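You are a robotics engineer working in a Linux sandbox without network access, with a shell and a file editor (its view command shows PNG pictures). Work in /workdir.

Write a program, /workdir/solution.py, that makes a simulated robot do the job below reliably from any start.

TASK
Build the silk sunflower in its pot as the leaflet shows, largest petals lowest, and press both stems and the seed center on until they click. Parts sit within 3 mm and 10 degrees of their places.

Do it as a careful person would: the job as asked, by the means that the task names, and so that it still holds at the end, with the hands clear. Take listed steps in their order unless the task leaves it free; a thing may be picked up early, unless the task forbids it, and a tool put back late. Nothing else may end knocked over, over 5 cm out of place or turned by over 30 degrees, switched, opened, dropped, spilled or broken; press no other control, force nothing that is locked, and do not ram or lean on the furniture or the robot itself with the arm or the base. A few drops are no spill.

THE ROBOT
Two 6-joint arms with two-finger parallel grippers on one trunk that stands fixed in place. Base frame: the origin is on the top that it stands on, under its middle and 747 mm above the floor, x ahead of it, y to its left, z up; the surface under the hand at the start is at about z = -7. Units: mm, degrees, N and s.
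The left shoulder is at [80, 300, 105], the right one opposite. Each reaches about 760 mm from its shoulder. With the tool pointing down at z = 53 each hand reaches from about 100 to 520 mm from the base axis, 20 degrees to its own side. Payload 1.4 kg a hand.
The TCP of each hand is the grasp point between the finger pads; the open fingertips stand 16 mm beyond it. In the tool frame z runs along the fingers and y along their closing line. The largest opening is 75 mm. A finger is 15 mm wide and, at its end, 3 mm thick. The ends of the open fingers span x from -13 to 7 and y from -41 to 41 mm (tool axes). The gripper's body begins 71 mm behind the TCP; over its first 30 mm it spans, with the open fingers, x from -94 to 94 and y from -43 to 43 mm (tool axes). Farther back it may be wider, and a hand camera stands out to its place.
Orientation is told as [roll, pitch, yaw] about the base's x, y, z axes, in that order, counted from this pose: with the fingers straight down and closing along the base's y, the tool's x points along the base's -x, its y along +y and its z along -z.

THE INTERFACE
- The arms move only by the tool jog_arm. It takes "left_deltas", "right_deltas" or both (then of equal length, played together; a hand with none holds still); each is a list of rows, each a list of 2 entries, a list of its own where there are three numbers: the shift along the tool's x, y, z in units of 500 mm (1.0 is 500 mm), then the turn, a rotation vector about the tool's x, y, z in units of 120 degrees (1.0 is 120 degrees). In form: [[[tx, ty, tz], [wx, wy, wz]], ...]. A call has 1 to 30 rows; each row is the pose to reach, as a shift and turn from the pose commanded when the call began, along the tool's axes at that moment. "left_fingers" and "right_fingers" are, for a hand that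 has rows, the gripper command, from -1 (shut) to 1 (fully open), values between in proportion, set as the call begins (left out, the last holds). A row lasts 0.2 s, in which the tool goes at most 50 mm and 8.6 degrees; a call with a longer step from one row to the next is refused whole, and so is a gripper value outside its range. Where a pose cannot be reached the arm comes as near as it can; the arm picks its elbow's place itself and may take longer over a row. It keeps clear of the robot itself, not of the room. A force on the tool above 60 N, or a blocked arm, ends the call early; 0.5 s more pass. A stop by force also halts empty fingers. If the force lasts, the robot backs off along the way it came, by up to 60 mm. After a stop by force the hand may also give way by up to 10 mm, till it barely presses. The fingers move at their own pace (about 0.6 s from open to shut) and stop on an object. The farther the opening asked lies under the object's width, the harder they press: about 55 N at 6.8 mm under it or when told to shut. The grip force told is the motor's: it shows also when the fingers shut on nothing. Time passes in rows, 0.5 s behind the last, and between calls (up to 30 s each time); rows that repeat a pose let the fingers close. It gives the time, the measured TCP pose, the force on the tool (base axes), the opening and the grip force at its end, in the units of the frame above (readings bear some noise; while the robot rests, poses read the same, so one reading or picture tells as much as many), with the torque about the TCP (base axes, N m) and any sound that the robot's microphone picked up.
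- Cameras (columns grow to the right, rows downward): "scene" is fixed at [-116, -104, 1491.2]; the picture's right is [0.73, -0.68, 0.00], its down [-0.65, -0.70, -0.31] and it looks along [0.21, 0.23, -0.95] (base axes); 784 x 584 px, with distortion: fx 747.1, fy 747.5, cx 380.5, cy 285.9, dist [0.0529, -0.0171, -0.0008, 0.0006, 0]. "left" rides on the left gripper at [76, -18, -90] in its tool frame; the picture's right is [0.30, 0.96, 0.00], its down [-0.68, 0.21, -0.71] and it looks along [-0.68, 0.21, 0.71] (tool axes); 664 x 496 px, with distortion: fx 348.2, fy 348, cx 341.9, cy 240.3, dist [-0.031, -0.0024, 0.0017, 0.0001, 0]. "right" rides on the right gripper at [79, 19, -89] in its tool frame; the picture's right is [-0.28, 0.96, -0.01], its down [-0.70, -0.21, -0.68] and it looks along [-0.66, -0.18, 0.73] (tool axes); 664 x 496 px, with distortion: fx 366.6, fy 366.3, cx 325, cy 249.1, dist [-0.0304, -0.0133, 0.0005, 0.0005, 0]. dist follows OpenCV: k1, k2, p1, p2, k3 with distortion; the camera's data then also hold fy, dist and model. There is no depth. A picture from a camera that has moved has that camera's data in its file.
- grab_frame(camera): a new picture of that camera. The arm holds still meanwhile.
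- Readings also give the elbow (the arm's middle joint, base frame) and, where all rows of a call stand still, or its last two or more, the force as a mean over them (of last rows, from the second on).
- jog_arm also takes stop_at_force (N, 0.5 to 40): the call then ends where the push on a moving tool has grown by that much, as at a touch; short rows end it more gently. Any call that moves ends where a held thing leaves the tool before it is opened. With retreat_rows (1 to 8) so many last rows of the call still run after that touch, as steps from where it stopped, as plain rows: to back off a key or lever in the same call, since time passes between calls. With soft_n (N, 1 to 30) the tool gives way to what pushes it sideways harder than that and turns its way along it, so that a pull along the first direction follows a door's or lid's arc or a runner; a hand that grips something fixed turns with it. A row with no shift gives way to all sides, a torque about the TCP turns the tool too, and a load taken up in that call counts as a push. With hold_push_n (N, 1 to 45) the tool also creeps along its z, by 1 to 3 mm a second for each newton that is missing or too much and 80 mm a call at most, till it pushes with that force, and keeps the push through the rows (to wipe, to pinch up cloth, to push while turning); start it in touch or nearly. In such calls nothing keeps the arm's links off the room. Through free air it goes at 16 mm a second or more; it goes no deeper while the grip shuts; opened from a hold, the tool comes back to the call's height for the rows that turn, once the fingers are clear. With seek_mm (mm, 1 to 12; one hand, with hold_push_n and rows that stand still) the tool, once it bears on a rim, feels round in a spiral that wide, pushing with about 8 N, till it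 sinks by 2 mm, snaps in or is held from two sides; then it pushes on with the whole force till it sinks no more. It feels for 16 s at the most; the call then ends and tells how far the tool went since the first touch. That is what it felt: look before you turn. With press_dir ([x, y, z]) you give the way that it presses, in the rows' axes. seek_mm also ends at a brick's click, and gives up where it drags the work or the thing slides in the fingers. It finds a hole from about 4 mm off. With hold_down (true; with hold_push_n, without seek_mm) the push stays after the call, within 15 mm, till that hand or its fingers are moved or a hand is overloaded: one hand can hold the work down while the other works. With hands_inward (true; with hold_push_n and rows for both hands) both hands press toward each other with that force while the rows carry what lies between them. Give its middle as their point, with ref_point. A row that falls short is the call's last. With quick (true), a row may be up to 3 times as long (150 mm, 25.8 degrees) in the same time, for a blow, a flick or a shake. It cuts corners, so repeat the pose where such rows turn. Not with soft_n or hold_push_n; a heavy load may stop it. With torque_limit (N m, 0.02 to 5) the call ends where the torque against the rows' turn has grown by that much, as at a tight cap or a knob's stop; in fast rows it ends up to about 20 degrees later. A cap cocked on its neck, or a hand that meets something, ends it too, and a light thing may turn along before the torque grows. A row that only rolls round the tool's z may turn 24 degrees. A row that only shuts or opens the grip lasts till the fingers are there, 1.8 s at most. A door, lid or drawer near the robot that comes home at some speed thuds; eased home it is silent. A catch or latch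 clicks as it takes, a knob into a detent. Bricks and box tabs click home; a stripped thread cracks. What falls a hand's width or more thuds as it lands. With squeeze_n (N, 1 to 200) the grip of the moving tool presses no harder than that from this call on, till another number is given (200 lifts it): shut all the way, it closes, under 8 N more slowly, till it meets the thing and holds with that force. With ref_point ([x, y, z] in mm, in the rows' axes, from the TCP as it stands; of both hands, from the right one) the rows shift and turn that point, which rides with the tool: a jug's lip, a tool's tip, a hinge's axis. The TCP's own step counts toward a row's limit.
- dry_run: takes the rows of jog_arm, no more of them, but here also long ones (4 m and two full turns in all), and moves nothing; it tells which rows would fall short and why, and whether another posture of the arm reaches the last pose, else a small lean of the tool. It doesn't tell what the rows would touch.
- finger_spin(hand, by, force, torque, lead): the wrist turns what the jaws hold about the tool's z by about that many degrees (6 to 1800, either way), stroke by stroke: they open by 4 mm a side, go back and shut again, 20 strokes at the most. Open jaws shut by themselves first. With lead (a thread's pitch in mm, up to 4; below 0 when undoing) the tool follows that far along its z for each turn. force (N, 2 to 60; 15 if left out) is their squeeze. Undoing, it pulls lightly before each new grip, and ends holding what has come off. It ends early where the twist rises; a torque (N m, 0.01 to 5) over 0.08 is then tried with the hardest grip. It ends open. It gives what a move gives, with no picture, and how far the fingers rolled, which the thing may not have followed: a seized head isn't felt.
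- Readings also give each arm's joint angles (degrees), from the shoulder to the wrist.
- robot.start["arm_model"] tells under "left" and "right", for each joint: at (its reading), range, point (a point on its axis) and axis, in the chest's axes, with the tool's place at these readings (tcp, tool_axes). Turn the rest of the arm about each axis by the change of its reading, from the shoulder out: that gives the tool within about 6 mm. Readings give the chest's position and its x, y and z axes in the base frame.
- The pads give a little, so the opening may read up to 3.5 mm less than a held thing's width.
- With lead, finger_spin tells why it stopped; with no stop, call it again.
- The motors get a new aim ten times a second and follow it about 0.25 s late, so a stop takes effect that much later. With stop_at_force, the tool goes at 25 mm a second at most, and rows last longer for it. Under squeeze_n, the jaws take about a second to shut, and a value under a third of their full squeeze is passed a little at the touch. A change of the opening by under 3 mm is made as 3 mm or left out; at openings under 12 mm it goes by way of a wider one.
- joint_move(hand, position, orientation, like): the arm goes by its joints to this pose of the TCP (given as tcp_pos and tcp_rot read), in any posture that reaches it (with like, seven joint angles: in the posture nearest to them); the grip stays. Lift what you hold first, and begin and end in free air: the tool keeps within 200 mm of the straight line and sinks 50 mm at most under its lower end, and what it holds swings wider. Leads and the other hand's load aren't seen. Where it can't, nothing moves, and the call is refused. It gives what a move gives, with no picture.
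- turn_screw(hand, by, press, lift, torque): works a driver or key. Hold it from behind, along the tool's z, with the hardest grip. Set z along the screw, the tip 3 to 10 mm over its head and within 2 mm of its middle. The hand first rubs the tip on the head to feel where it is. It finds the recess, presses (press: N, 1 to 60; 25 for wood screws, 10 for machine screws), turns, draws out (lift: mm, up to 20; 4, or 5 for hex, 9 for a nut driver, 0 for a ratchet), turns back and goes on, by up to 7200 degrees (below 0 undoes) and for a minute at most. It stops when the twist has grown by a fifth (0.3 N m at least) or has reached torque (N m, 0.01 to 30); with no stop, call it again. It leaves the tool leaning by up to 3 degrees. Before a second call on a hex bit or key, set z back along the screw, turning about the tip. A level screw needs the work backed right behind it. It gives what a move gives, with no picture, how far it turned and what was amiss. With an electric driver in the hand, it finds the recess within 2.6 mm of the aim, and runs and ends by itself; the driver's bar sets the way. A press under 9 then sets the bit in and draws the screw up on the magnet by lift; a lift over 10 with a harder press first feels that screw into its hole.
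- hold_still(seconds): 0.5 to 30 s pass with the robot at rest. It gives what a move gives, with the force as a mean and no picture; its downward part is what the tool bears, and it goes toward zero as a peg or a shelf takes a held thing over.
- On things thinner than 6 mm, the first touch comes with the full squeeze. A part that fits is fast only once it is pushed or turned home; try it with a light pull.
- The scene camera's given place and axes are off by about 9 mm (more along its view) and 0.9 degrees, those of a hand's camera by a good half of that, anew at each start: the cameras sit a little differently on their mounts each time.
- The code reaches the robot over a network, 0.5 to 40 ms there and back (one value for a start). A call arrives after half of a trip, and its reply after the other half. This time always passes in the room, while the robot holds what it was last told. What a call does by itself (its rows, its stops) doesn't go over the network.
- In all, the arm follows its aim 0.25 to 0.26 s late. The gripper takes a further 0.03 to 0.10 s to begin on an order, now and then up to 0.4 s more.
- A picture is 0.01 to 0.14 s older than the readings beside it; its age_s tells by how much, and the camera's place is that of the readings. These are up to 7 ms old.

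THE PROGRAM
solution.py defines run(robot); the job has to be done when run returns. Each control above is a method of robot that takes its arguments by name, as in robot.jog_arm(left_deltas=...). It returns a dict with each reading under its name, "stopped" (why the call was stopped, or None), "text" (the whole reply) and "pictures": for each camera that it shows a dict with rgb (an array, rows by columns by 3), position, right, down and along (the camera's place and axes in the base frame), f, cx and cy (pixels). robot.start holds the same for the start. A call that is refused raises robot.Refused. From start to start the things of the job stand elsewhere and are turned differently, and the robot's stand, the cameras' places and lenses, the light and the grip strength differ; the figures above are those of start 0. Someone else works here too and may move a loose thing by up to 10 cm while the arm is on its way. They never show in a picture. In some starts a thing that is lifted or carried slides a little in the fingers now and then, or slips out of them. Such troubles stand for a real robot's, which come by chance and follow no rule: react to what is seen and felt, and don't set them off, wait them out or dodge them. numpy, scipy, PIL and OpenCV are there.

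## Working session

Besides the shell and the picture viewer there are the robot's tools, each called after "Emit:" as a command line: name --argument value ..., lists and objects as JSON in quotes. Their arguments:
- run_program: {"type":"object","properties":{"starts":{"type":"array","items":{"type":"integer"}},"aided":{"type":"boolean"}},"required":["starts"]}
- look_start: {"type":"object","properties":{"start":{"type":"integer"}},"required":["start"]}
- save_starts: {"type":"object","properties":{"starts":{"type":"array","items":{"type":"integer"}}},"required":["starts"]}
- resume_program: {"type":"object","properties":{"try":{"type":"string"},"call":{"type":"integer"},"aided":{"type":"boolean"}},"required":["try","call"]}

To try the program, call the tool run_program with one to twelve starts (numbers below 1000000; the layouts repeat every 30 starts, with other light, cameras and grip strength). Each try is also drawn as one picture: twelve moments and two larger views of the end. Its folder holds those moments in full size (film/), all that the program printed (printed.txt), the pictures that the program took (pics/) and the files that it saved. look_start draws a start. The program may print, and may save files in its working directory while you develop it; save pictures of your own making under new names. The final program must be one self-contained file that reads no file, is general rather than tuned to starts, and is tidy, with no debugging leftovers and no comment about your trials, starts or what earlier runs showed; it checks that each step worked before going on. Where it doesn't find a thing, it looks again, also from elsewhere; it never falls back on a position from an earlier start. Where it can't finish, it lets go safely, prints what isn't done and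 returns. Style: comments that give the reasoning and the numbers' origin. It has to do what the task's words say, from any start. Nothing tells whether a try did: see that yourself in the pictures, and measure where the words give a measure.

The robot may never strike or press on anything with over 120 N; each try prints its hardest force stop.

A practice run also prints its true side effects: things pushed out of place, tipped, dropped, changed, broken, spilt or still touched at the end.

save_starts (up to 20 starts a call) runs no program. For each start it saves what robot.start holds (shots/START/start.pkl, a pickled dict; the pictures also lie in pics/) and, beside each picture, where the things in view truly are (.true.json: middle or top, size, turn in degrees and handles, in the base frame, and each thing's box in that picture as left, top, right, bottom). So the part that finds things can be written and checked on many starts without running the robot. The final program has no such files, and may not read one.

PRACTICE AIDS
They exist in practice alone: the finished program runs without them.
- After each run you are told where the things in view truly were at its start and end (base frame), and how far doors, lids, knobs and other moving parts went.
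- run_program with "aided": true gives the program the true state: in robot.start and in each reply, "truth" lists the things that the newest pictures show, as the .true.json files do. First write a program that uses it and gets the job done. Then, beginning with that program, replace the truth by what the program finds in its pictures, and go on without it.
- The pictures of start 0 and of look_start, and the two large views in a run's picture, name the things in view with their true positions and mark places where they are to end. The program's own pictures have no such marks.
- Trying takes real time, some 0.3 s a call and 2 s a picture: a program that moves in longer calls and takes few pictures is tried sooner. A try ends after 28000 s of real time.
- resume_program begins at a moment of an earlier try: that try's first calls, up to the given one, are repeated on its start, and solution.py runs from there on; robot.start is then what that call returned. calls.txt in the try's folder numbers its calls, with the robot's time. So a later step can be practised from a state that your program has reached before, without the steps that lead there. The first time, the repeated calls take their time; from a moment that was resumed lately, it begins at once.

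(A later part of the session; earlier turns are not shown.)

View /workdir/viz/a.jpg

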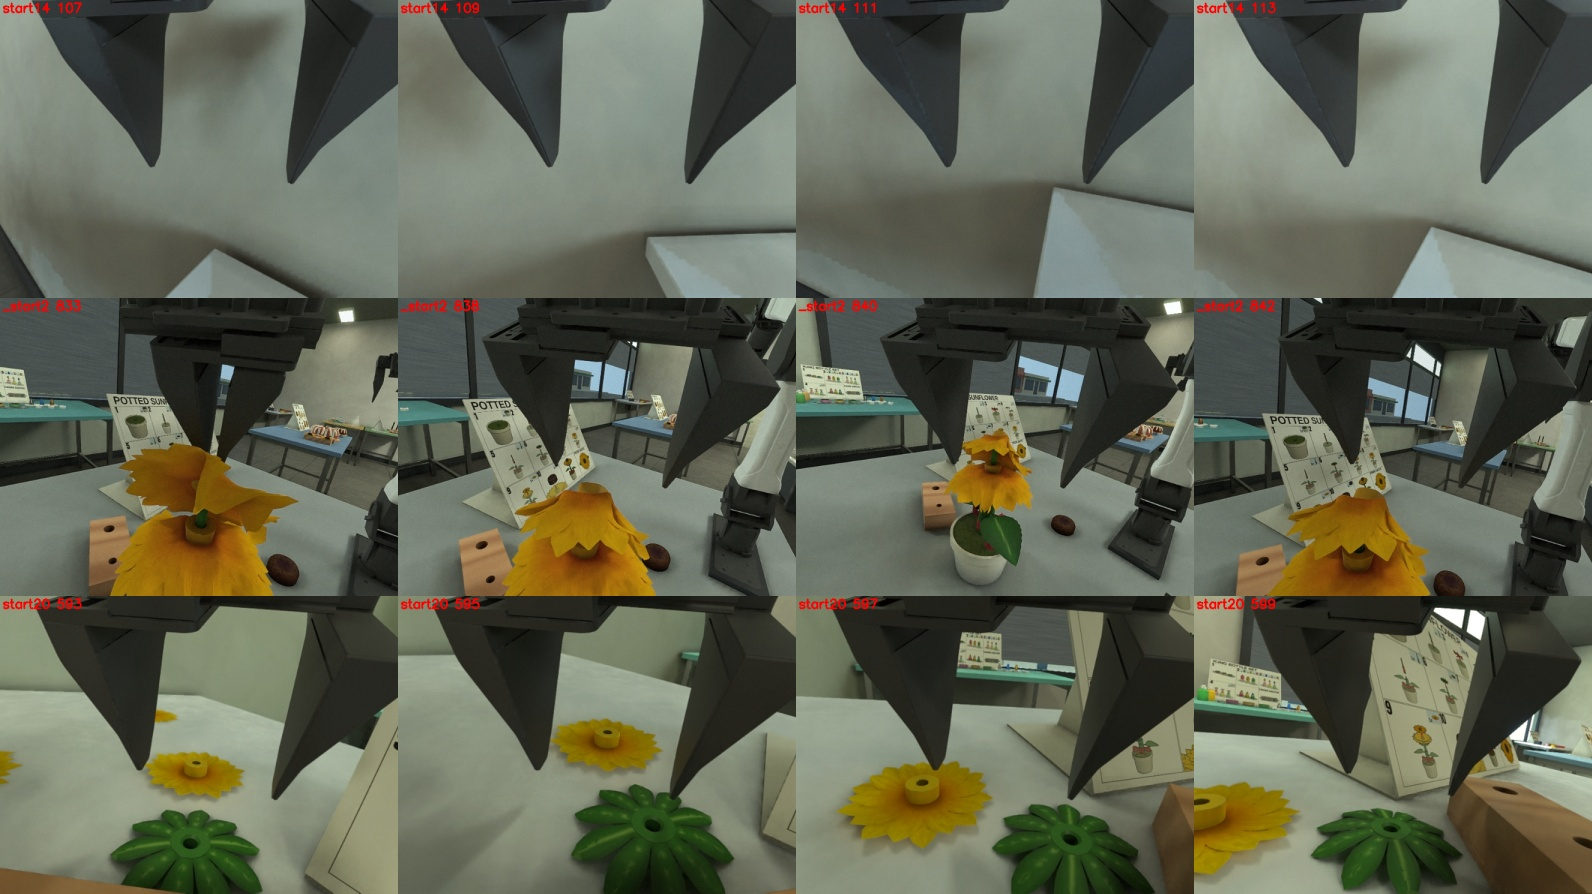

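```bash
cd /workdir && wc -l dev/src/* && cat dev/src/10_math.py dev/src/20_kin.py dev/src/30_room.py
```

```text
    74 dev/src/10_math.py
    92 dev/src/20_kin.py
   152 dev/src/30_room.py
   242 dev/src/40_arm.py
    93 dev/src/50_view.py
   131 dev/src/60_calib.py
   191 dev/src/62_edges.py
   132 dev/src/64_parts.py
   121 dev/src/66_spot.py
    74 dev/src/70_rig.py
   146 dev/src/72_look.py
   214 dev/src/74_survey.py
   233 dev/src/80_pick.py
   361 dev/src/85_build.py
  2256 total
import re
from contextlib import suppress
from functools import lru_cache

import cv2
import numpy as np
from scipy import ndimage
from scipy.spatial.transform import Rotation

UP = np.array([0.0, 0.0, 1.0])
TOOL_DOWN = np.diag([-1.0, 1.0, -1.0])  # tool axes at roll = pitch = yaw = 0


class Trouble(Exception):
    """A step did not work out; the message says what was seen or felt."""


class Cramped(Trouble):
    """No posture or path keeps the wanted room."""


class Lost(Trouble):
    """Trying again would not help."""


def turn(degrees):
    """Rotation matrix (or matrices) of a rotation vector in degrees."""
    return Rotation.from_rotvec(np.radians(np.asarray(degrees, float))).as_matrix()


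def turn_of(matrix):
    return np.degrees(Rotation.from_matrix(matrix).as_rotvec())


def unit(v):
    return v / np.maximum(np.linalg.norm(v, axis=-1, keepdims=True), 1e-9)


def norm(v):
    return np.linalg.norm(v, axis=-1)


def wrap(degrees):
    return (degrees + 180.0) % 360.0 - 180.0


def level(bearing):
    """Level unit vector(s) at a bearing in degrees."""
    a = np.radians(bearing)
    return np.stack([np.cos(a), np.sin(a), 0 * a], -1)


def bearing_of(v):
    return np.degrees(np.arctan2(v[..., 1], v[..., 0]))


def at_height(p, z):
    return np.array([p[0], p[1], z], float)


def tool_axes(yaw, lean):
    """Fingers swung from straight down toward the bearing `yaw`; the closing line stays level."""
    return turn(np.multiply.outer(yaw, UP)) @ turn(np.multiply.outer(lean, [0, -1, 0])) @ TOOL_DOWN


def angle_between(a, b):
    return np.degrees(np.arctan2(norm(np.cross(a, b)), a @ b))


def swing(a, b):
    """The shortest turn that takes the direction a to b."""
    return turn(unit(np.cross(a, b)) * angle_between(a, b))


# ---------------------------------------------------------------------------------------------
# Arm geometry. Lengths and ranges are those of robot.start["arm_model"], turned to the posture
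# with the upper arm upright and the tool pointing down. The left arm mirrors the right one.
# ---------------------------------------------------------------------------------------------
SIDES = {"left": 1.0, "right": -1.0}
REAL_JOINTS = [0, 1, 3, 4, 5, 6]  # the third of the seven readings is a dummy
UPRIGHT = np.array([0.0, 0.0, 90.0, 90.0, 90.0, 0.0])
# The elbow could open to 18 degrees, but an arm that straight is too unsteady to work with.
RANGES = np.array([[-148, 173], [-88, 118], [30, 175], [-88, 88], [2, 178], [-118, 118]], float)
LINKS = np.array([[0, 0, 64], [20, 0, 41], [0, 0, 264], [245, 0, 60], [0, 0, -74], [0, 0, 0]], float)
WRIST_TO_TCP = np.array([44.0, 0.0, 166.3])  # tool axes
STIFFNESS = np.array([80.0, 80, 80, 10, 10, 10])  # N m per radian, from the torque told against the lag


def foot_of(side):
    return np.array([60.0, 300.0 * side, 0.0])


def chain(side, q):
    """Joint origins, joint axes, link frames and the tool pose for rows of joint angles."""
    q = np.atleast_2d(q)
    axes = np.array([[0, 0, -side], [0, 1, 0], [0, 1, 0], [0, 1, 0], [side, 0, 0], [0, 0, side]], float)
    p, R = np.tile(foot_of(side), (len(q), 1)), np.eye(3)[None]
    origins, frames = [], []
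    for link, axis, angle in zip(LINKS, axes, (q - UPRIGHT).T):
        p = p + R @ link
        R = R @ turn(angle[:, None] * axis)
        origins.append(p)
        frames.append(R)
    origins, frames = np.stack(origins, 1), np.stack(frames, 1)
    R = R @ TOOL_DOWN
    return origins, np.einsum("nkij,kj->nki", frames, axes), frames, p + R @ WRIST_TO_TCP, R


def forward(side, q):
    p, R = chain(side, q)[3:]
    return (p[0], R[0]) if np.ndim(q) == 1 else (p, R)


def inverse(side, p, R):
    """Joint angles with the elbow up; NaN where out of reach. Axes 5 and 6 cross in the arm's plane."""
    wrist = p - R @ WRIST_TO_TCP - foot_of(side)
    heading = bearing_of(wrist)
    M = turn(np.multiply.outer(-heading, UP)) @ R @ TOOL_DOWN
    pitch, roll = np.arctan2(M[..., 0, 2], M[..., 2, 2]), np.arctan2(M[..., 1, 0], M[..., 1, 1])
    sideways = -np.arcsin(np.clip(M[..., 1, 2], -1, 1))
    shoulder, upper, fore, drop = LINKS[0] + LINKS[1], LINKS[2, 2], LINKS[3], -LINKS[4, 2]
    out = norm(wrist[..., :2]) - shoulder[0] + drop * np.sin(pitch)
    high = wrist[..., 2] - shoulder[2] + drop * np.cos(pitch)
    span = np.hypot(out, high)
    cosine = (upper ** 2 + span ** 2 - fore @ fore) / (2 * upper * span)
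    lift = np.arctan2(out, high) - np.arccos(np.where(np.abs(cosine) <= 1, cosine, np.nan))
    slope = np.arctan2(fore[2], fore[0]) - np.arctan2(high - upper * np.cos(lift), out - upper * np.sin(lift))
    angles = [-side * np.radians(heading), lift, slope - lift, pitch - slope, side * sideways, side * roll]
    return UPRIGHT + np.degrees(np.stack(angles, -1))


def joint_room(q):
    """Degrees left to the nearest joint stop; below zero where the posture is out of reach."""
    return np.nan_to_num(np.minimum(q - RANGES[:, 0], RANGES[:, 1] - q).min(-1), nan=-999.0)


def jacobian(side, q):
    """Shift of the TCP (mm) and turn of the tool (degrees) for one degree of each joint."""
    origins, axes, _, p, _ = chain(side, q)
    return np.vstack([np.radians(np.cross(axes[0], p[0] - origins[0])).T, axes[0].T])


def push_offsets(side, q, spot, force):
    """How far (degrees) the motors must aim past q for the tool point `spot` to push with `force`."""
    origins, axes, _, p, R = chain(side, q)
    moment = np.cross(((p + (R @ spot[..., None])[..., 0])[:, None] - origins) / 1000, force)
    return np.degrees((moment * axes).sum(2) / STIFFNESS).reshape(np.shape(q))


def steady(side, q):
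    """Whether the arm's weight holds the shoulder to its usual side of the gear play."""
    return gravity_torque(side, q)[..., 1] > 0.3


def gravity_torque(side, q):
    """Torque of the arm's own weight at each joint (N m), from rough link masses."""
    origins, axes, _, _, R = chain(side, q)
    masses = [(1.4, 1, origins[:, 1:3].mean(1)), (1.0, 2, origins[:, 2:4].mean(1)),
              (0.5, 3, origins[:, 4]), (0.9, 5, origins[:, 4] + R @ [5.0, 0.0, 70.0])]
    torque = np.zeros(origins.shape[:2])
    for kg, last, middle in masses:
        moment = np.cross((middle[:, None] - origins) / 1000, -9.8 * kg * UP)
        torque[:, :last + 1] += (moment * axes).sum(2)[:, :last + 1]
    return torque if np.ndim(q) > 1 else torque[0]


# ---------------------------------------------------------------------------------------------
# Keeping clear: the arm is a set of balls, everything else a few simple solids.
# ---------------------------------------------------------------------------------------------
class Post:
    """An upright cylinder."""

    def __init__(self, place, radius, low, high):
        self.place, self.radius, self.low, self.high = np.array(place[:2], float), radius, low, high

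    def distance(self, points):
        out = norm(points[..., :2] - self.place) - self.radius
        over = np.maximum(points[..., 2] - self.high, self.low - points[..., 2])
        return np.hypot(np.maximum(out, 0), np.maximum(over, 0)) + np.minimum(np.maximum(out, over), 0)


class Box:
    def __init__(self, middle, axes, half):
        self.middle, self.axes, self.half = np.array(middle, float), axes, np.array(half, float)

    def distance(self, points):
        out = np.abs((points - self.middle) @ self.axes) - self.half
        return norm(np.maximum(out, 0)) + np.minimum(out.max(-1), 0)


class Balls:
    def __init__(self, middles, radii):
        self.middles, self.radii = middles, radii

    def distance(self, points):
        square = (points ** 2).sum(-1)[..., None] - 2 * points @ self.middles.T + (self.middles ** 2).sum(1)
        return (np.sqrt(np.maximum(square, 0)) - self.radii).min(-1)


class Plane:
    """Everything behind a plane whose normal points to the free side."""

    def __init__(self, normal, offset):
        self.normal, self.offset = np.array(normal, float), offset

    def distance(self, points):
        return points @ self.normal - self.offset


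def distance_to(solids, points):
    return np.min([solid.distance(points) for solid in solids], 0)


# The robot's own fixed parts: the mast between the arms, the arms' feet and foot plates.
STAND = ([Post([0, 0], 62, -20, 130), Post([-15, 0], 50, 130, 900)]
         + [Post(foot_of(side), 48, -20, 135) for side in SIDES.values()]
         + [Box(foot_of(side) + [0, 0, 8], np.eye(3), [38, 102, 16]) for side in SIDES.values()])

# The robot's own guard stops an arm about 2 cm before the feet, the plates and the upper mast.
GUARD = ([Post([-15, 0], 72, 220, 900)] + [Post(foot_of(side), 68, -20, 152) for side in SIDES.values()]
         + [Box(foot_of(side) + [0, 0, 8], np.eye(3), [56, 120, 34]) for side in SIDES.values()])

# Rows of x, y, z, radius in the tool frame, read off pictures of one hand taken by the other.
# A finger's y counts outward from its pad. The fingertips have to come close to things, so their
# balls are SAFE_GAP smaller than they are.
SAFE_GAP = 7.0
FINGER_BALLS = np.array([[0, 1.5, 11, -3], [-2, 2, 4, 0], [-5, 3, -5, 3], [-10, 5, -18, 10], [-3, 9, -33, 12],
                         [-28, 8, -30, 13], [-4, 15, -54, 17], [-32, 13, -52, 18], [-60, 12, -56, 17],
                         [-88, 10, -58, 14]], float)
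BODY_BALLS = np.array([[x, y, -78, 20] for x in (-10, -44, -80) for y in (-28, 0, 28)]
                      + [[-44, 0, z, 33] for z in (-105, -135, -165)]
                      + [[x, 0, -118 + x / 10, 12] for x in (0, 25, 50)], float)
CAMERA_BALL = np.array([5.0, 0.0, -16.0, 19.0])  # the housing, from the told place of the lens


def hand_balls(opening, camera):
    fingers = [(FINGER_BALLS + [0, opening / 2, 0, 0]) * [1, sign, 1, 1] for sign in (1, -1)]
    return np.vstack([CAMERA_BALL + [*camera, 0], *fingers, BODY_BALLS])


def arm_balls(arm, q, hand):
    """Middles (postures, balls, 3) and radii: the hand's balls, then wrist, forearm and upper arm."""
    origins, _, frames, p, R = chain(arm.side, q)
    middles = [p[:, None] + hand[:, :3] @ R.transpose(0, 2, 1),
               (origins[:, 4] + frames[:, 3] @ [65.0, 0, 0])[:, None], origins[:, 3:4]]
    radii = [hand[:, 3], [40, 45]]
    for start, end, first, radius in ((2, 3, 0.0, 42.0), (1, 2, 0.5, 32.0)):
        share = np.linspace(first, 0.85, 5)[:, None]
        middles.append(origins[:, start, None] * (1 - share) + origins[:, end, None] * share)
        radii.append(np.full(5, radius))
    return (np.concatenate(middles, 1) - arm.foot) @ arm.tilt.T + arm.foot, np.concatenate(radii)


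def clearance(arm, q, hand, solids=()):
    """Least gap (mm) for each posture: to the arm itself, to the robot's guard and to the solids."""
    middles, radii = arm_balls(arm, q, hand)
    count = len(hand)
    own = norm(middles[:, :count, None] - middles[:, None, -5:]) - radii[:count, None] - radii[-5:]
    guard = np.minimum((distance_to(GUARD, middles[:, :-5]) - radii[:-5]).min(1),
                       Post(arm.foot, 85, 60, 170).distance(middles[:, 0]) - radii[0])  # camera and shoulder
    guard = 2 * (guard - arm.shyness) - SAFE_GAP  # it is a margin itself, so half of any more will do
    return np.min([own.min((1, 2)), guard] + [(solid.distance(middles) - radii).min(1) for solid in solids], 0)


# How far (mm) the hand moves for one degree of each joint, roughly; spaces the checks on a path.
JOINT_STRIDE = np.array([7.0, 7.0, 6.5, 4.0, 3.0, 2.0])


def between(a, b, stride):
    count = int(norm((b - a) * JOINT_STRIDE) / stride) + 2
    return a + np.linspace(0, 1, count)[:, None] * (b - a)


def find_path(start, goal, gap_at, margin, rng):
    """Joint waypoints, if any, that keep `margin`; near an end that has less, as much as that end has."""
    ends = np.array([start, goal])
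    end_gaps = np.minimum(gap_at(ends), margin) - 2

    def free(a, b):
        q = between(a, b, 12)
        away = np.maximum(norm((q[:, None] - ends) * JOINT_STRIDE) - 25, 0)
        return bool(np.all(gap_at(q) >= np.minimum((end_gaps + 0.15 * away).min(1), margin)))

    if free(start, goal):
        return [goal]
    low = np.maximum(np.minimum(start, goal) - [25, 45, 45, 40, 10, 10], RANGES[:, 0] + 6)
    high = np.minimum(np.maximum(start, goal) + [25, 10, 25, 25, 10, 10], RANGES[:, 1] - 6)
    trees = [[[start]], [[goal]]]  # each node is kept as its way from the root
    for attempt in range(1500):
        grown, other = trees[attempt % 2], trees[1 - attempt % 2]
        aim = rng.uniform(low, high)
        way = min(grown, key=lambda w: norm((w[-1] - aim) * JOINT_STRIDE))
        step = aim - way[-1]
        node = way[-1] + step * min(1.0, rng.uniform(40, 250) / norm(step * JOINT_STRIDE))
        if not upright_enough(node) or not free(way[-1], node):
            continue
        grown.append(way + [node])
        for meet in sorted(other, key=lambda w: norm((w[-1] - node) * JOINT_STRIDE))[:2]:
            if free(node, meet[-1]):
                path = way + [node] + meet[::-1]
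                return straighten(path[::-1] if attempt % 2 else path, free)
    return []


def upright_enough(q):
    """The fingers point down or ahead, and the wrist stays in front of the arm's foot."""
    pitch = 180 - q[..., 1:4].sum(-1)
    return (pitch > -15) & (pitch < 70) & (chain(1.0, q * [0, 1, 1, 1, 1, 1])[0][:, 4, 0] > 120)


def straighten(path, free):
    out, here = [], 0
    while here < len(path) - 1:
        here = next(k for k in range(len(path) - 1, here, -1) if k == here + 1 or free(path[here], path[k]))
        out.append(path[here])
    return out
```

```bash
cd /workdir && cat dev/src/40_arm.py dev/src/70_rig.py
```

```text
# ---------------------------------------------------------------------------------------------
# One arm: what its readings mean, and how to bring it somewhere.
# ---------------------------------------------------------------------------------------------
# A link lies at its motor's reading plus an offset (new at each start), a sag under the arm's
# weight and half the gear play behind the last motion. These numbers come from camera fits.
SAG = np.array([0.0, 0.046, 0.055, 0.29, 0.87, 1.0])  # degrees per N m
PLAY = np.array([0.135, 0.015, 0.0, 0.0, 0.06, 0.035])  # degrees; weight holds joints 2 to 4 to one side
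FOOT_TILT = np.array([0.0, -1.05, 0.0])  # the first joint's axis leans back against the table
FULL_OPENING = 75.0
ROW_MM, ROW_DEGREES = 32.0, 7.0  # well under the limits of 50 mm and 8.6 degrees
# Friction alone leaves a joint up to 1.3 degrees behind its command; these lags are pushes of 3 to 10 N.
TOUCH_LAG, RUB_LAG, MOST_LAG = 1.8, 2.4, 3.2


class Arm:
    def __init__(self, rig, name):
        self.rig, self.name, self.side = rig, name, SIDES[name]
        self.foot = foot_of(self.side)
        self.offset, self.sag, self.play = np.zeros(6), SAG.copy(), np.zeros(6)
        self.tilt = turn(FOOT_TILT)
        self.reading = None
        self.opening = FULL_OPENING  # as last ordered
        self.held = None  # a Thing in the tool frame
        self.source = None  # the held thing as it lay on the table
        self.tries = 0  # to put the held thing on the flower
        self.way_out = None  # the height to which the hand has to rise straight before it travels
        self.shyness = 0.0  # more room (mm) for the robot's guard once that has stopped the arm, less in a fix
        self.trips = 1  # free moves since the command was last taken from the readings
        self.note(rig.robot.start)
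        self.command = p, R = forward(self.side, self.reading)
        picture = rig.robot.start["pictures"][name]
        self.told_mount = R.T @ (picture["position"] - p), R.T @ camera_axes(picture)
        self.mount = self.told_mount
        self.rest = self.reading  # where it waits while the other arm works

    def note(self, reply):
        """Merge the rounded pose and joint readings, and follow the play in the gears."""
        name = self.name
        q = np.array(reply[name + "_joint angles"], float)[REAL_JOINTS]
        p, R = forward(self.side, q)
        told = Rotation.from_euler("xyz", reply[name + "_tcp_rot"], degrees=True).as_matrix() @ TOOL_DOWN
        misfit = np.r_[reply[name + "_tcp_pos"] - p, turn_of(told @ R.T), np.zeros(6)]
        q = q + np.linalg.lstsq(np.vstack([jacobian(self.side, q), np.eye(6)]), misfit, rcond=None)[0]
        if self.reading is not None:
            self.play = np.clip(self.play - (q - self.reading), -PLAY, PLAY)
        self.reading = q
        self.force = np.array(reply.get(name + "_mean force", reply[name + "_force"]), float)
        self.width = float(reply[name + "_gripper_width"])

    def true_joints(self, reading, play=0.0):
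        return reading + self.offset + self.sag * gravity_torque(self.side, reading) + play

    def reading_for(self, q):
        return 2 * q - self.true_joints(q)

    def pose_at(self, q):
        p, R = forward(self.side, q)
        return (p - self.foot) @ self.tilt.T + self.foot, self.tilt @ R

    @property
    def q(self):
        return self.true_joints(self.reading, self.play)

    @property
    def pose(self):
        return self.pose_at(self.q)

    @property
    def lag(self):
        return inverse(self.side, *self.command) - self.reading

    def point(self, spot):
        p, R = self.pose
        return p + R @ spot

    def solve(self, p, R):
        """True joint angles for tool poses, and the degrees that the motors have left to a stop."""
        q = inverse(self.side, (p - self.foot) @ self.tilt + self.foot, self.tilt.T @ R)
        q = np.where(np.isnan(q), -360.0, q)
        return q, joint_room(self.reading_for(q))

    def reach(self, p, R):
        q, room = self.solve(p, R)
        if np.min(room) < 0.3:
            raise Trouble("a pose is out of the %s arm's reach" % self.name)
        return q

    def heading(self, point):
        return bearing_of(point - self.foot)

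    def load(self):
        return np.zeros((0, 4)) if self.held is None else self.held.balls()

    def hand(self, opening=0.0):
        return np.vstack([hand_balls(max(self.width, self.opening, opening), self.told_mount[0]), self.load()])

    def balls(self, q):
        middles, radii = arm_balls(self, q, self.hand())
        return middles[0], radii

    def gaps(self, q, hand, without=()):
        return clearance(self, q, hand, self.rig.solids(self, without) + self.rig.bounds(without))

    def choose_rest(self):
        """High up, as far to its own side and as little ahead as the room allows."""
        headings, out = (a.ravel() for a in np.meshgrid(self.side * np.arange(-20.0, 81, 10), [215, 270, 330, 390]))
        q = inverse(self.side, self.foot + out[:, None] * level(headings) + 320 * UP, tool_axes(headings, 45.0))
        hand = self.hand(FULL_OPENING)
        middles, radii = arm_balls(self, q, hand)
        aside, ahead = (self.side * middles[..., 1] - radii).min(1), (middles[..., 0] + radii).max(1)
        gaps = clearance(self, q, hand, [*self.rig.fixed.values(), *self.rig.bounds()])
        self.rest = q[np.argmax(20 * np.minimum(gaps, 50) + np.minimum(aside, 250) - 0.3 * ahead)]

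    def send(self, poses, opening=None, **options):
        """Command tool poses as the motors read them, 30 rows at most."""
        p0, R0 = self.command
        rows = [[(R0.T @ (p - p0) / 500).tolist(), (turn_of(R0.T @ R) / 120).tolist()] for p, R in poses]
        if opening is not None:
            self.opening = min(opening, FULL_OPENING)
            options[self.name + "_fingers"] = 2 * self.opening / FULL_OPENING - 1
        try:
            reply = self.rig.note(self.rig.robot.jog_arm(**{self.name + "_deltas": rows}, **options))
        except self.rig.robot.Refused as refusal:
            raise Trouble("a move was refused (%s)" % refusal) from refusal
        if reply["stopped"] or "out of reach" in reply["text"]:
            # After a stop the command is the measured pose. Else it lies within the row that fell
            # short, which for a short row tells more than the readings do.
            way, row = [self.command, *poses], int((re.findall(r"row (\d+)", reply["text"]) or [1])[0])
            short = not reply["stopped"] and norm(way[row][0] - way[row - 1][0]) < 8
            self.command = way[row - 1] if short else forward(self.side, self.reading)
            self.trips = 1
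            self.shyness += 6.0 * ("would meet" in reply["text"])
            raise Trouble("the %s arm fell short (%s)" % (self.name, reply["stopped"] or "out of reach"))
        self.command = poses[-1]
        # A joint that turned back within the call has its play on the side of its last long stretch.
        joints = inverse(self.side, *map(np.array, zip(*poses)))
        for q in joints:
            self.play = np.where(np.abs(joints[-1] - q) > 1.5, PLAY * np.sign(q - joints[-1]), self.play)

    def drive(self, corners, speed=1.0, opening=None):
        """Go through motor postures, easing in and out, and come to rest."""
        corners = [inverse(self.side, *self.command), *corners]
        fine = np.vstack([between(a, b, 3) for a, b in zip(corners, corners[1:])])
        p, R = forward(self.side, fine)
        turned = norm(turn_of(R[1:] @ R[:-1].transpose(0, 2, 1)))
        effort = np.r_[0, np.cumsum(np.maximum(norm(np.diff(p, axis=0)) / ROW_MM, turned / ROW_DEGREES))] / speed
        pace = np.r_[0.35, 0.8, np.ones(max(int(np.ceil(effort[-1] - 2.15)), 0)), 0.75, 0.25, 0.0]
        marks = np.cumsum(pace) / pace.sum() * effort[-1]
        poses = list(zip(*forward(self.side, np.stack([np.interp(marks, effort, joint) for joint in fine.T], 1))))
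        for first in range(0, len(poses), 30):
            self.send(poses[first:first + 30], opening if first == 0 else None)

    def travel(self, q, opening=None, margin=25.0):
        """Go to a true posture round whatever is in the way."""
        self.withdraw()
        hand = self.hand(opening or 0.0)
        for gap in (margin, 16.0, 10.0):
            path = find_path(self.q, q, lambda x: self.gaps(x, hand), gap, self.rig.rng)
            if path:
                break
        else:
            raise Cramped("no clear way for the %s arm" % self.name)
        self.drive([self.reading_for(q) for q in path], 1.0 if self.held is None else 0.7, opening)
        # Friction leaves the tool to either side of its command, so over many free moves the
        # readings also tell where the command lies.
        self.trips += 1
        lag = np.clip(self.lag, -TOUCH_LAG, TOUCH_LAG)
        self.command = forward(self.side, self.reading + lag * min(1 - 1 / self.trips, 0.9))

    def approach(self, p, R, opening=None):
        """Go to a pose from which the hand will work straight down."""
        self.travel(self.reach(p, R), opening)
        self.way_out = p[2]

    def withdraw(self):
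        way_out, self.way_out = self.way_out, None
        if way_out is not None:
            p, R = self.pose
            heights = np.linspace(p[2], max(way_out, p[2]), 12)
            room = self.solve(p + (heights - p[2])[:, None] * UP, np.tile(R, (12, 1, 1)))[1]
            top = heights[max(np.cumprod(room > 0.5).sum() - 1, 0)]
            if top > p[2] + 3:
                self.line(at_height(p, top), R)

    def line(self, p, R=None, speed=0.4, opening=None):
        """Go straight to a true tool pose."""
        p0, R0 = self.pose
        turning = np.zeros(3) if R is None else turn_of(R @ R0.T)
        shares = np.linspace(0, 1, int(max(norm(p - p0) / 10, norm(turning) / 5)) + 2)[1:, None]
        self.drive(self.reading_for(self.reach(p0 + shares * (p - p0), turn(shares * turning) @ R0)), speed, opening)

    def nudge(self, shift):
        """Shift the command a little; False if the arm is under strain or the motors may not aim there."""
        p, R = self.pose_at(self.true_joints(inverse(self.side, *self.command)))
        with suppress(Trouble):
            self.send([forward(self.side, self.reading_for(self.reach(p + shift, R)))])
            return np.abs(self.lag).max() < MOST_LAG
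        return False

    def steer(self, error):
        """A sideways correction that does not overshoot even if just one joint comes unstuck."""
        J = jacobian(self.side, self.q)
        alone = norm(J[:2].T) * np.abs(np.linalg.solve(J, np.r_[unit(error[:2]), 0, 0, 0, 0]))
        return error[:2] * 0.85 / max(alone.max(), 1.2)

    def centre(self, spot, goal, within=0.45):
        """Bring the tool point `spot` over the goal. The joints stick and slip, so it takes tries."""
        for attempt in range(14):
            error = goal - self.point(spot)
            there = norm(error[:2]) < within + 0.03 * attempt and abs(error[2]) < 2.0 + 0.1 * attempt
            if there or not self.nudge(np.r_[self.steer(error), np.clip(0.4 * error[2], -3, 3)]):
                return

    def creep(self, spot, goal, step=2.0, slack=0.0, limit=TOUCH_LAG):
        """Move `spot` straight down or up to the goal, steering by the readings; False if it is held up.

        Errors under `slack` are let be: once a part is on its peg, the peg knows better.
        """
        way = np.sign(goal[2] - self.point(spot)[2])
        for _ in range(int(abs(goal[2] - self.point(spot)[2]) / step) + 25):
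            error = goal - self.point(spot)
            if way * error[2] < 0.6:
                return True
            bearing = self.lag * np.sign(push_offsets(self.side, self.q, spot, -UP))
            aside = self.steer(error) * max(1 - slack / max(norm(error[:2]), 1e-6), 0)
            shift = np.r_[np.clip(aside, -2, 2), way * np.clip(0.6 * way * error[2], 0.8, step)]
            if way < 0 and bearing.max() > limit or not self.nudge(shift):
                break
        return False

    def relax(self):
        """Take the push off: command the place where the tool is."""
        with suppress(Trouble):
            self.drive([self.reading], 0.4)

    def fingers(self, opening, squeeze=None):
        self.send([self.command] * 7, opening, **({} if squeeze is None else {"squeeze_n": squeeze}))

    def look(self):
        return View(self.rig.picture(self.name), self)




class Rig:
    """Both arms and what is known of the table."""

    def __init__(self, robot):
        self.robot, self.rng = robot, np.random.default_rng(0)
        self.table, self.scale, self.sized = -7.0, 1.0, False  # until the pot is measured
        self.headroom = 0.0  # how high over the table the arms stay while things on it are unknown
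        self.wall = 0.0  # how far to the left the room is known to be free
        self.fixed = {}  # solids to keep clear of, by name
        self.loose = []  # the things that wait on the table
        self.flower = []  # the pot and the parts on it, from the bottom up
        self.hints = []  # things that were glimpsed, to be looked at better when they are needed
        self.places = [foot_of(side) for side in SIDES.values()]  # points known to be on the table
        self.grey = {}  # the table's colour by arm; None stands for the scene camera
        self.unchecked = []  # the part that has yet to be inspected: as it should sit, and as it was left
        self.fallen = set()  # kinds of parts that have slipped out of the fingers
        self.jams = self.corrections = 0  # of the present part
        self.faults = []  # what could not be set right
        self.facing, self.planned = 0.0, False  # the bearing of the bow's right loop, and whether it is chosen
        self.clicks = 0  # heard since the present part came over its peg
        self.working = None
        self.arms = [Arm(self, name) for name in SIDES]

    def listen(self, reply):
        heard = reply["text"].partition("heard:")[2]
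        self.clicks += "snap" in heard or "click" in heard
        return reply

    def note(self, reply):
        for arm in self.arms:
            arm.note(reply)
        return self.listen(reply)

    def picture(self, camera):
        return self.listen(self.robot.grab_frame(camera=camera))["pictures"][camera]

    def other(self, arm):
        return self.arms[1 - self.arms.index(arm)]

    def retire(self, arm):
        if norm((arm.q - arm.rest) * JOINT_STRIDE) > 50:
            self.working = arm
            arm.travel(arm.rest, margin=35)

    def use(self, arm):
        """One arm works at a time; the other one rests."""
        self.retire(self.other(arm))
        self.working = arm
        return arm

    def widen(self, wall):
        self.wall = max(self.wall, wall)
        for arm in self.arms:
            arm.choose_rest()

    def solids(self, arm=None, without=()):
        """What stands in an arm's way, or will once it is that arm's turn."""
        solids = STAND + list(self.fixed.values())
        if arm is not None:
            other = self.other(arm)
            middles, radii = other.balls(other.q if arm is self.working else other.rest)
            solids = solids + [Balls(middles, radii + 25 + arm.shyness)]
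        things = self.loose + self.flower + self.unchecked
        return solids + [solid for thing in things if thing not in without for solid in thing.solids()]

    def bounds(self, handled=()):
        """The table and the wall. A part that is handled tells best how low the table lies under it."""
        table = min([self.table + self.headroom] + [thing.p[2] - thing.kind.tall * thing.scale for thing in handled])
        return [Plane(UP, table), Plane([0, -1, 0], -self.wall)]

    def waiting(self, kind):
        return [thing for thing in self.loose if thing.kind is kind]
```

```bash
cd /workdir && cat dev/src/80_pick.py
```

```text
# ---------------------------------------------------------------------------------------------
# Gripping. The closing line is always level. The arm reaches high or far only with its fingers
# leaning forward, and a part keeps that lean from the table to the flower.
# ---------------------------------------------------------------------------------------------
LEANS, BEARINGS = np.r_[-24.0, -12.0, 0:51:5], np.arange(0.0, 360, 10)
TIP_HALF, TIP_LENGTH = 5.9, 15.5  # the corners of a fingertip, from the TCP
SPARE_OPENING = 16.0
HARD_PRESS, MOST_PRESS = 43.0, 53.0  # N; push fits take up to 38, and the robot stops itself at 60


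def grip_pose(thing, yaw, lean):
    """The tool pose that has the thing's axis on the pads, a little ahead of their lowest corner."""
    tipped = swing(UP, thing.R[:, 2])
    R = tipped @ tool_axes(yaw, lean)
    lean = np.asarray(lean)[..., None]
    way = np.where(lean < 0, -1, 1)
    corner = thing.on_axis(thing.kind.depth) - level(yaw) @ tipped.T * (way * TIP_HALF - lean / 12)
    return corner - way * TIP_HALF * R[..., 0] - TIP_LENGTH * R[..., 2], R


def strongest_press(arm, q, spot, hand):
    """The force straight down (N) up to which the motors' aim stays within the stops and the guard."""
    pushes = np.linspace(19, HARD_PRESS, 9)
    aims = q + np.multiply.outer(pushes, push_offsets(arm.side, q, spot, -UP))
    allowed = [(joint_room(arm.reading_for(aim)) > 0) & (clearance(arm, aim, hand) > SAFE_GAP) for aim in aims]
    return np.r_[15, pushes][np.cumprod(allowed, 0).sum(0)]


def ease(arm, thing, rise, without, pressing=False):
    """For each lean and bearing, how well the arm holds the thing there and up to `rise` higher.

    From 0 to 8, by the room left to the joint stops and to things around; below 0 it cannot.
    """
    leans, yaws = (a.ravel() for a in np.meshgrid(LEANS, BEARINGS + thing.facing, indexing="ij"))
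    p, R = grip_pose(thing, yaws, leans)
    q, room = zip(*(arm.solve(p + z * UP, R) for z in (0, rise / 2, rise)))
    score = np.minimum(np.min(room, 0) - 2.5, 8.0)
    hand = hand_balls(thing.kind.width + SPARE_OPENING, arm.told_mount[0])
    for postures in q:
        open_ = np.flatnonzero(score > 0)
        if len(open_):
            score[open_] = np.minimum(score[open_], (arm.gaps(postures[open_], hand, without) - SAFE_GAP) * 2)
    # Upright fingers straight ahead of a well bent arm are steadiest and best calibrated.
    score *= np.clip((q[0][:, 2] - 25) / 35, 0.2, 1)
    score *= 1 - 0.3 * np.abs(wrap(yaws - arm.heading(thing.p))) / 180 - 0.3 * np.abs(leans - 15) / 35
    open_ = np.flatnonzero(score > 0)
    if pressing and len(open_):
        spot = ((thing.p - p)[:, None] @ R)[open_, 0]
        score[open_] *= (strongest_press(arm, q[0][open_], spot, hand) / HARD_PRESS) ** 5
    return score.reshape(len(LEANS), len(BEARINGS))


def lift_for(kind):
    """How far the hand comes and goes straight: past a stem's tip, or till the petals hang free."""
    return max(35.0, kind.depth + 14, 0 if kind in STEMS else 4 - kind.hanging[:, 3].min())


def table_ease(arm, thing, gone=()):
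    return ease(arm, thing, lift_for(thing.kind), [thing, *gone])


class Grip:
    """The best way for an arm to take a thing, given its ease here and where the thing is to go."""

    def __init__(self, arm, thing, here, there):
        self.arm, self.thing = arm, thing
        if thing.kind.grips is None:
            both = np.minimum(here, there.max(1, keepdims=True))
        else:
            off = np.abs(wrap(2 * BEARINGS)) / 2 / thing.kind.grips
            both = np.where(off <= 1, np.minimum(here, there) * (1 - 0.4 * off ** 2), -1.0)
        row, column = np.unravel_index((both + 0.01 * here * (both > 0)).argmax(), both.shape)
        self.score, self.lean, self.yaw = both[row, column], LEANS[row], BEARINGS[column] + thing.facing


def best(grips):
    return max(grips, key=lambda grip: grip.score)


def confirm(arm, thing):
    """A last look: someone may have moved the thing while the hand was on its way."""
    fit = fit_model(thing.model.above(-thing.shown), [arm.look()], thing.p, thing.R, thing.scale,
                    [0.8, 0.8, 0.3, 0.2, 0.2, 0, 0], 3.5)
    if fit.share < 0.42 or norm(fit.p - thing.p) > (4.5 if fit.share > 0.8 else 3.0):
        raise Missing(thing)
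    thing.p = fit.p


def holds(arm, thing):
    """Whether the opening fits the thing; the pads give by up to 3.5 mm."""
    return -4.5 < arm.width - thing.kind.width * thing.scale < 2.5


def take(grip, rise):
    """Come straight down from `rise` above a thing and shut the fingers on it."""
    arm, thing, kind = grip.arm, grip.thing, grip.thing.kind
    opening = kind.width * thing.scale + SPARE_OPENING
    p, R = grip_pose(thing, grip.yaw, grip.lean)
    spot = R.T @ (thing.p - p)
    arm.approach(p + rise * UP, R, opening + SPARE_OPENING)
    if thing in arm.rig.loose:
        confirm(arm, thing)
    arm.line(p + 14 * UP, R, opening=opening)
    arm.centre(spot, thing.p + 12 * UP, 0.8)
    if not arm.creep(spot, thing.p, 3.0) and arm.point(spot)[2] > thing.p[2] + 2.5:
        raise Missing(thing)
    arm.fingers(0.0, 200.0 if kind in (*STEMS, SEED) else 30.0)
    if not holds(arm, thing):
        arm.fingers(opening)
        raise Missing(thing)
    p, R = arm.pose
    arm.held = held = thing.moved(-R.T @ p, R.T)
    held.p[1] -= held.on_axis(kind.depth)[1]  # the pads have centred it


def pick(grip):
    arm, thing, kind = grip.arm, grip.thing, grip.thing.kind
    take(grip, lift_for(kind))
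    arm.rig.loose.remove(thing)
    arm.source, arm.tries = thing, 0
    if kind in STEMS:  # out of its 29 mm hole, without dragging the block
        arm.creep(arm.held.on_axis(kind.length), thing.on_axis(kind.length) + 32 * thing.R[:, 2], 4.0, 0.5)
    arm.withdraw()
    check_hold(arm)


def check_hold(arm):
    """See how the part sits in the fingers; True if it has turned there.

    One picture cannot tell a shift along its line of sight, so that is left as it was.
    """
    held, view = arm.held, arm.look()
    p, R = view.tool
    part = held.moved(p, R)
    pivot = part.on_axis(part.kind.depth - 3)
    ray = unit(pivot - view.place)
    side = unit(np.cross(ray, part.R[:, 2]))

    def fit_from(tip, turning, search):
        tipped = turn(tip * R[:, 1])
        return fit_model(part.model, [view], pivot + tipped @ (part.p - pivot), tipped @ part.R, part.scale,
                         [0.2, 3.0, 3.0, turning, turning, 0, 0.01], search, 0.0,
                         (pivot, np.stack([ray, side, np.cross(side, ray)], 1)))

    firm, free = fit_from(0, 0.4, 4.0), fit_from(0, 5.0, 4.0)
    if free.share < 0.7:
        free = max([free] + [fit_from(tip, 5.0, 12.0) for tip in (0, 8, -8, 18, -18)], key=lambda fit: fit.hits * fit.share)
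    # Good fits of a part that sits still scatter by up to 3 degrees, poor ones by more.
    plain = free.share > 0.75 and angle_between(free.R[:, 2], part.R[:, 2]) > 3.5
    turned = free.hits > firm.hits * (1.0 if plain else 1.3)
    fit = free if turned else firm
    if not holds(arm, held) or fit.share < 0.4:
        raise Missing(held)
    if turned or norm(fit.p - part.p) > 2.5:
        print("The %s has slid in the fingers." % held.kind.name)
    held.p, held.R = R.T @ (fit.p - p), R.T @ fit.R
    return turned


def placing_pose(arm, target, easy):
    """The tool pose that has the held part upright at the target, from the table of ease there."""
    held = arm.held
    lean = np.degrees(np.arctan2(-held.R[0, 2], -held.R[2, 2]))
    yaw = target.facing - bearing_of(tool_axes(0.0, lean) @ held.R[:, 0])
    if held.kind.grips is None:
        yaw = target.facing + BEARINGS[easy[np.abs(LEANS - lean).argmin()].argmax()]
    R = tool_axes(yaw, lean)
    R = swing(R @ held.R[:, 2], UP) @ R
    return target.p - R @ held.p, R


def let_go(arm):
    """Open the fingers and draw the hand straight up; gives the part as it was left."""
    arm.relax()
    thing = arm.held.moved(*arm.pose)
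    arm.fingers(thing.kind.width * thing.scale + SPARE_OPENING)
    arm.held = None
    arm.withdraw()
    return thing


def put_down(arm, place):
    """Lower the held part until the table bears it; a ring may stay standing on its drooped petals."""
    kind = place.kind
    p, R = placing_pose(arm, place, table_ease(arm, place))
    arm.approach(p + lift_for(kind) * UP, R)
    end, goal = arm.held.on_axis(kind.length), place.on_axis(kind.length)
    if kind in STEMS:
        goal = at_height(enter(arm, place.on_axis(kind.tall - BLOCK.tall), ASIDES), goal[2])
    arm.creep(end, goal - 0.5 * UP, 4.0)
    arm.rig.loose.append(unsettled(place) if kind in RINGS else place)
    let_go(arm)


def free_places(rig, thing, count):
    """Places for a part with room round them, among points that are known to be on the table."""
    solids, places = rig.solids(without=[thing]), []
    for _ in range(1500):
        point = rig.rng.dirichlet(np.ones(3)) @ rig.rng.choice(rig.places, 3)
        place = Thing(thing.kind, at_height(point, rig.table + thing.kind.tall * rig.scale),
                      turn([0, 0, rig.rng.uniform(0, 360)]), rig.scale)
        if (norm(point - rig.flower[0].middle) > 160 and len(places) < count
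                and all(distance_to(solids, at_height(post.place, post.low + 5)) > post.radius + 16 for post in place.solids())):
            places.append(place)
    return places


def set_aside(rig, thing, onward):
    """Move a part to a place from which an arm can take it on; `onward` is each arm's ease at its goal."""
    here, choices = {arm: table_ease(arm, thing) for arm in rig.arms}, []
    for place in free_places(rig, thing, 40):
        there = {arm: table_ease(arm, place, [thing]) for arm in rig.arms}
        first = best(Grip(arm, thing, here[arm], there[arm]) for arm in rig.arms)
        second = best(Grip(arm, place, there[arm], onward[arm]) for arm in rig.arms)
        if min(first.score, second.score) > 0:
            choices.append((first.score * second.score, first.arm, place))
    if not choices:
        raise Cramped("no way to take the %s" % thing.kind.name)
    _, arm, place = max(choices, key=lambda choice: choice[0])
    print("Setting the %s down elsewhere, for a better grip." % thing.kind.name)
    fetch(rig.use(arm), thing, table_ease(arm, place, [thing]))
    put_down(arm, place)


def fetch(arm, thing, there):
    measure(arm, thing)
    grip = Grip(arm, thing, table_ease(arm, thing), there)
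    if grip.score <= 0:
        raise Cramped("the %s arm has no grip on the %s" % (arm.name, thing.kind.name))
    note(thing.kind.name, arm.name, "score %.1f lean %d yaw %.0f" % (grip.score, grip.lean, grip.yaw))
    pick(grip)
```

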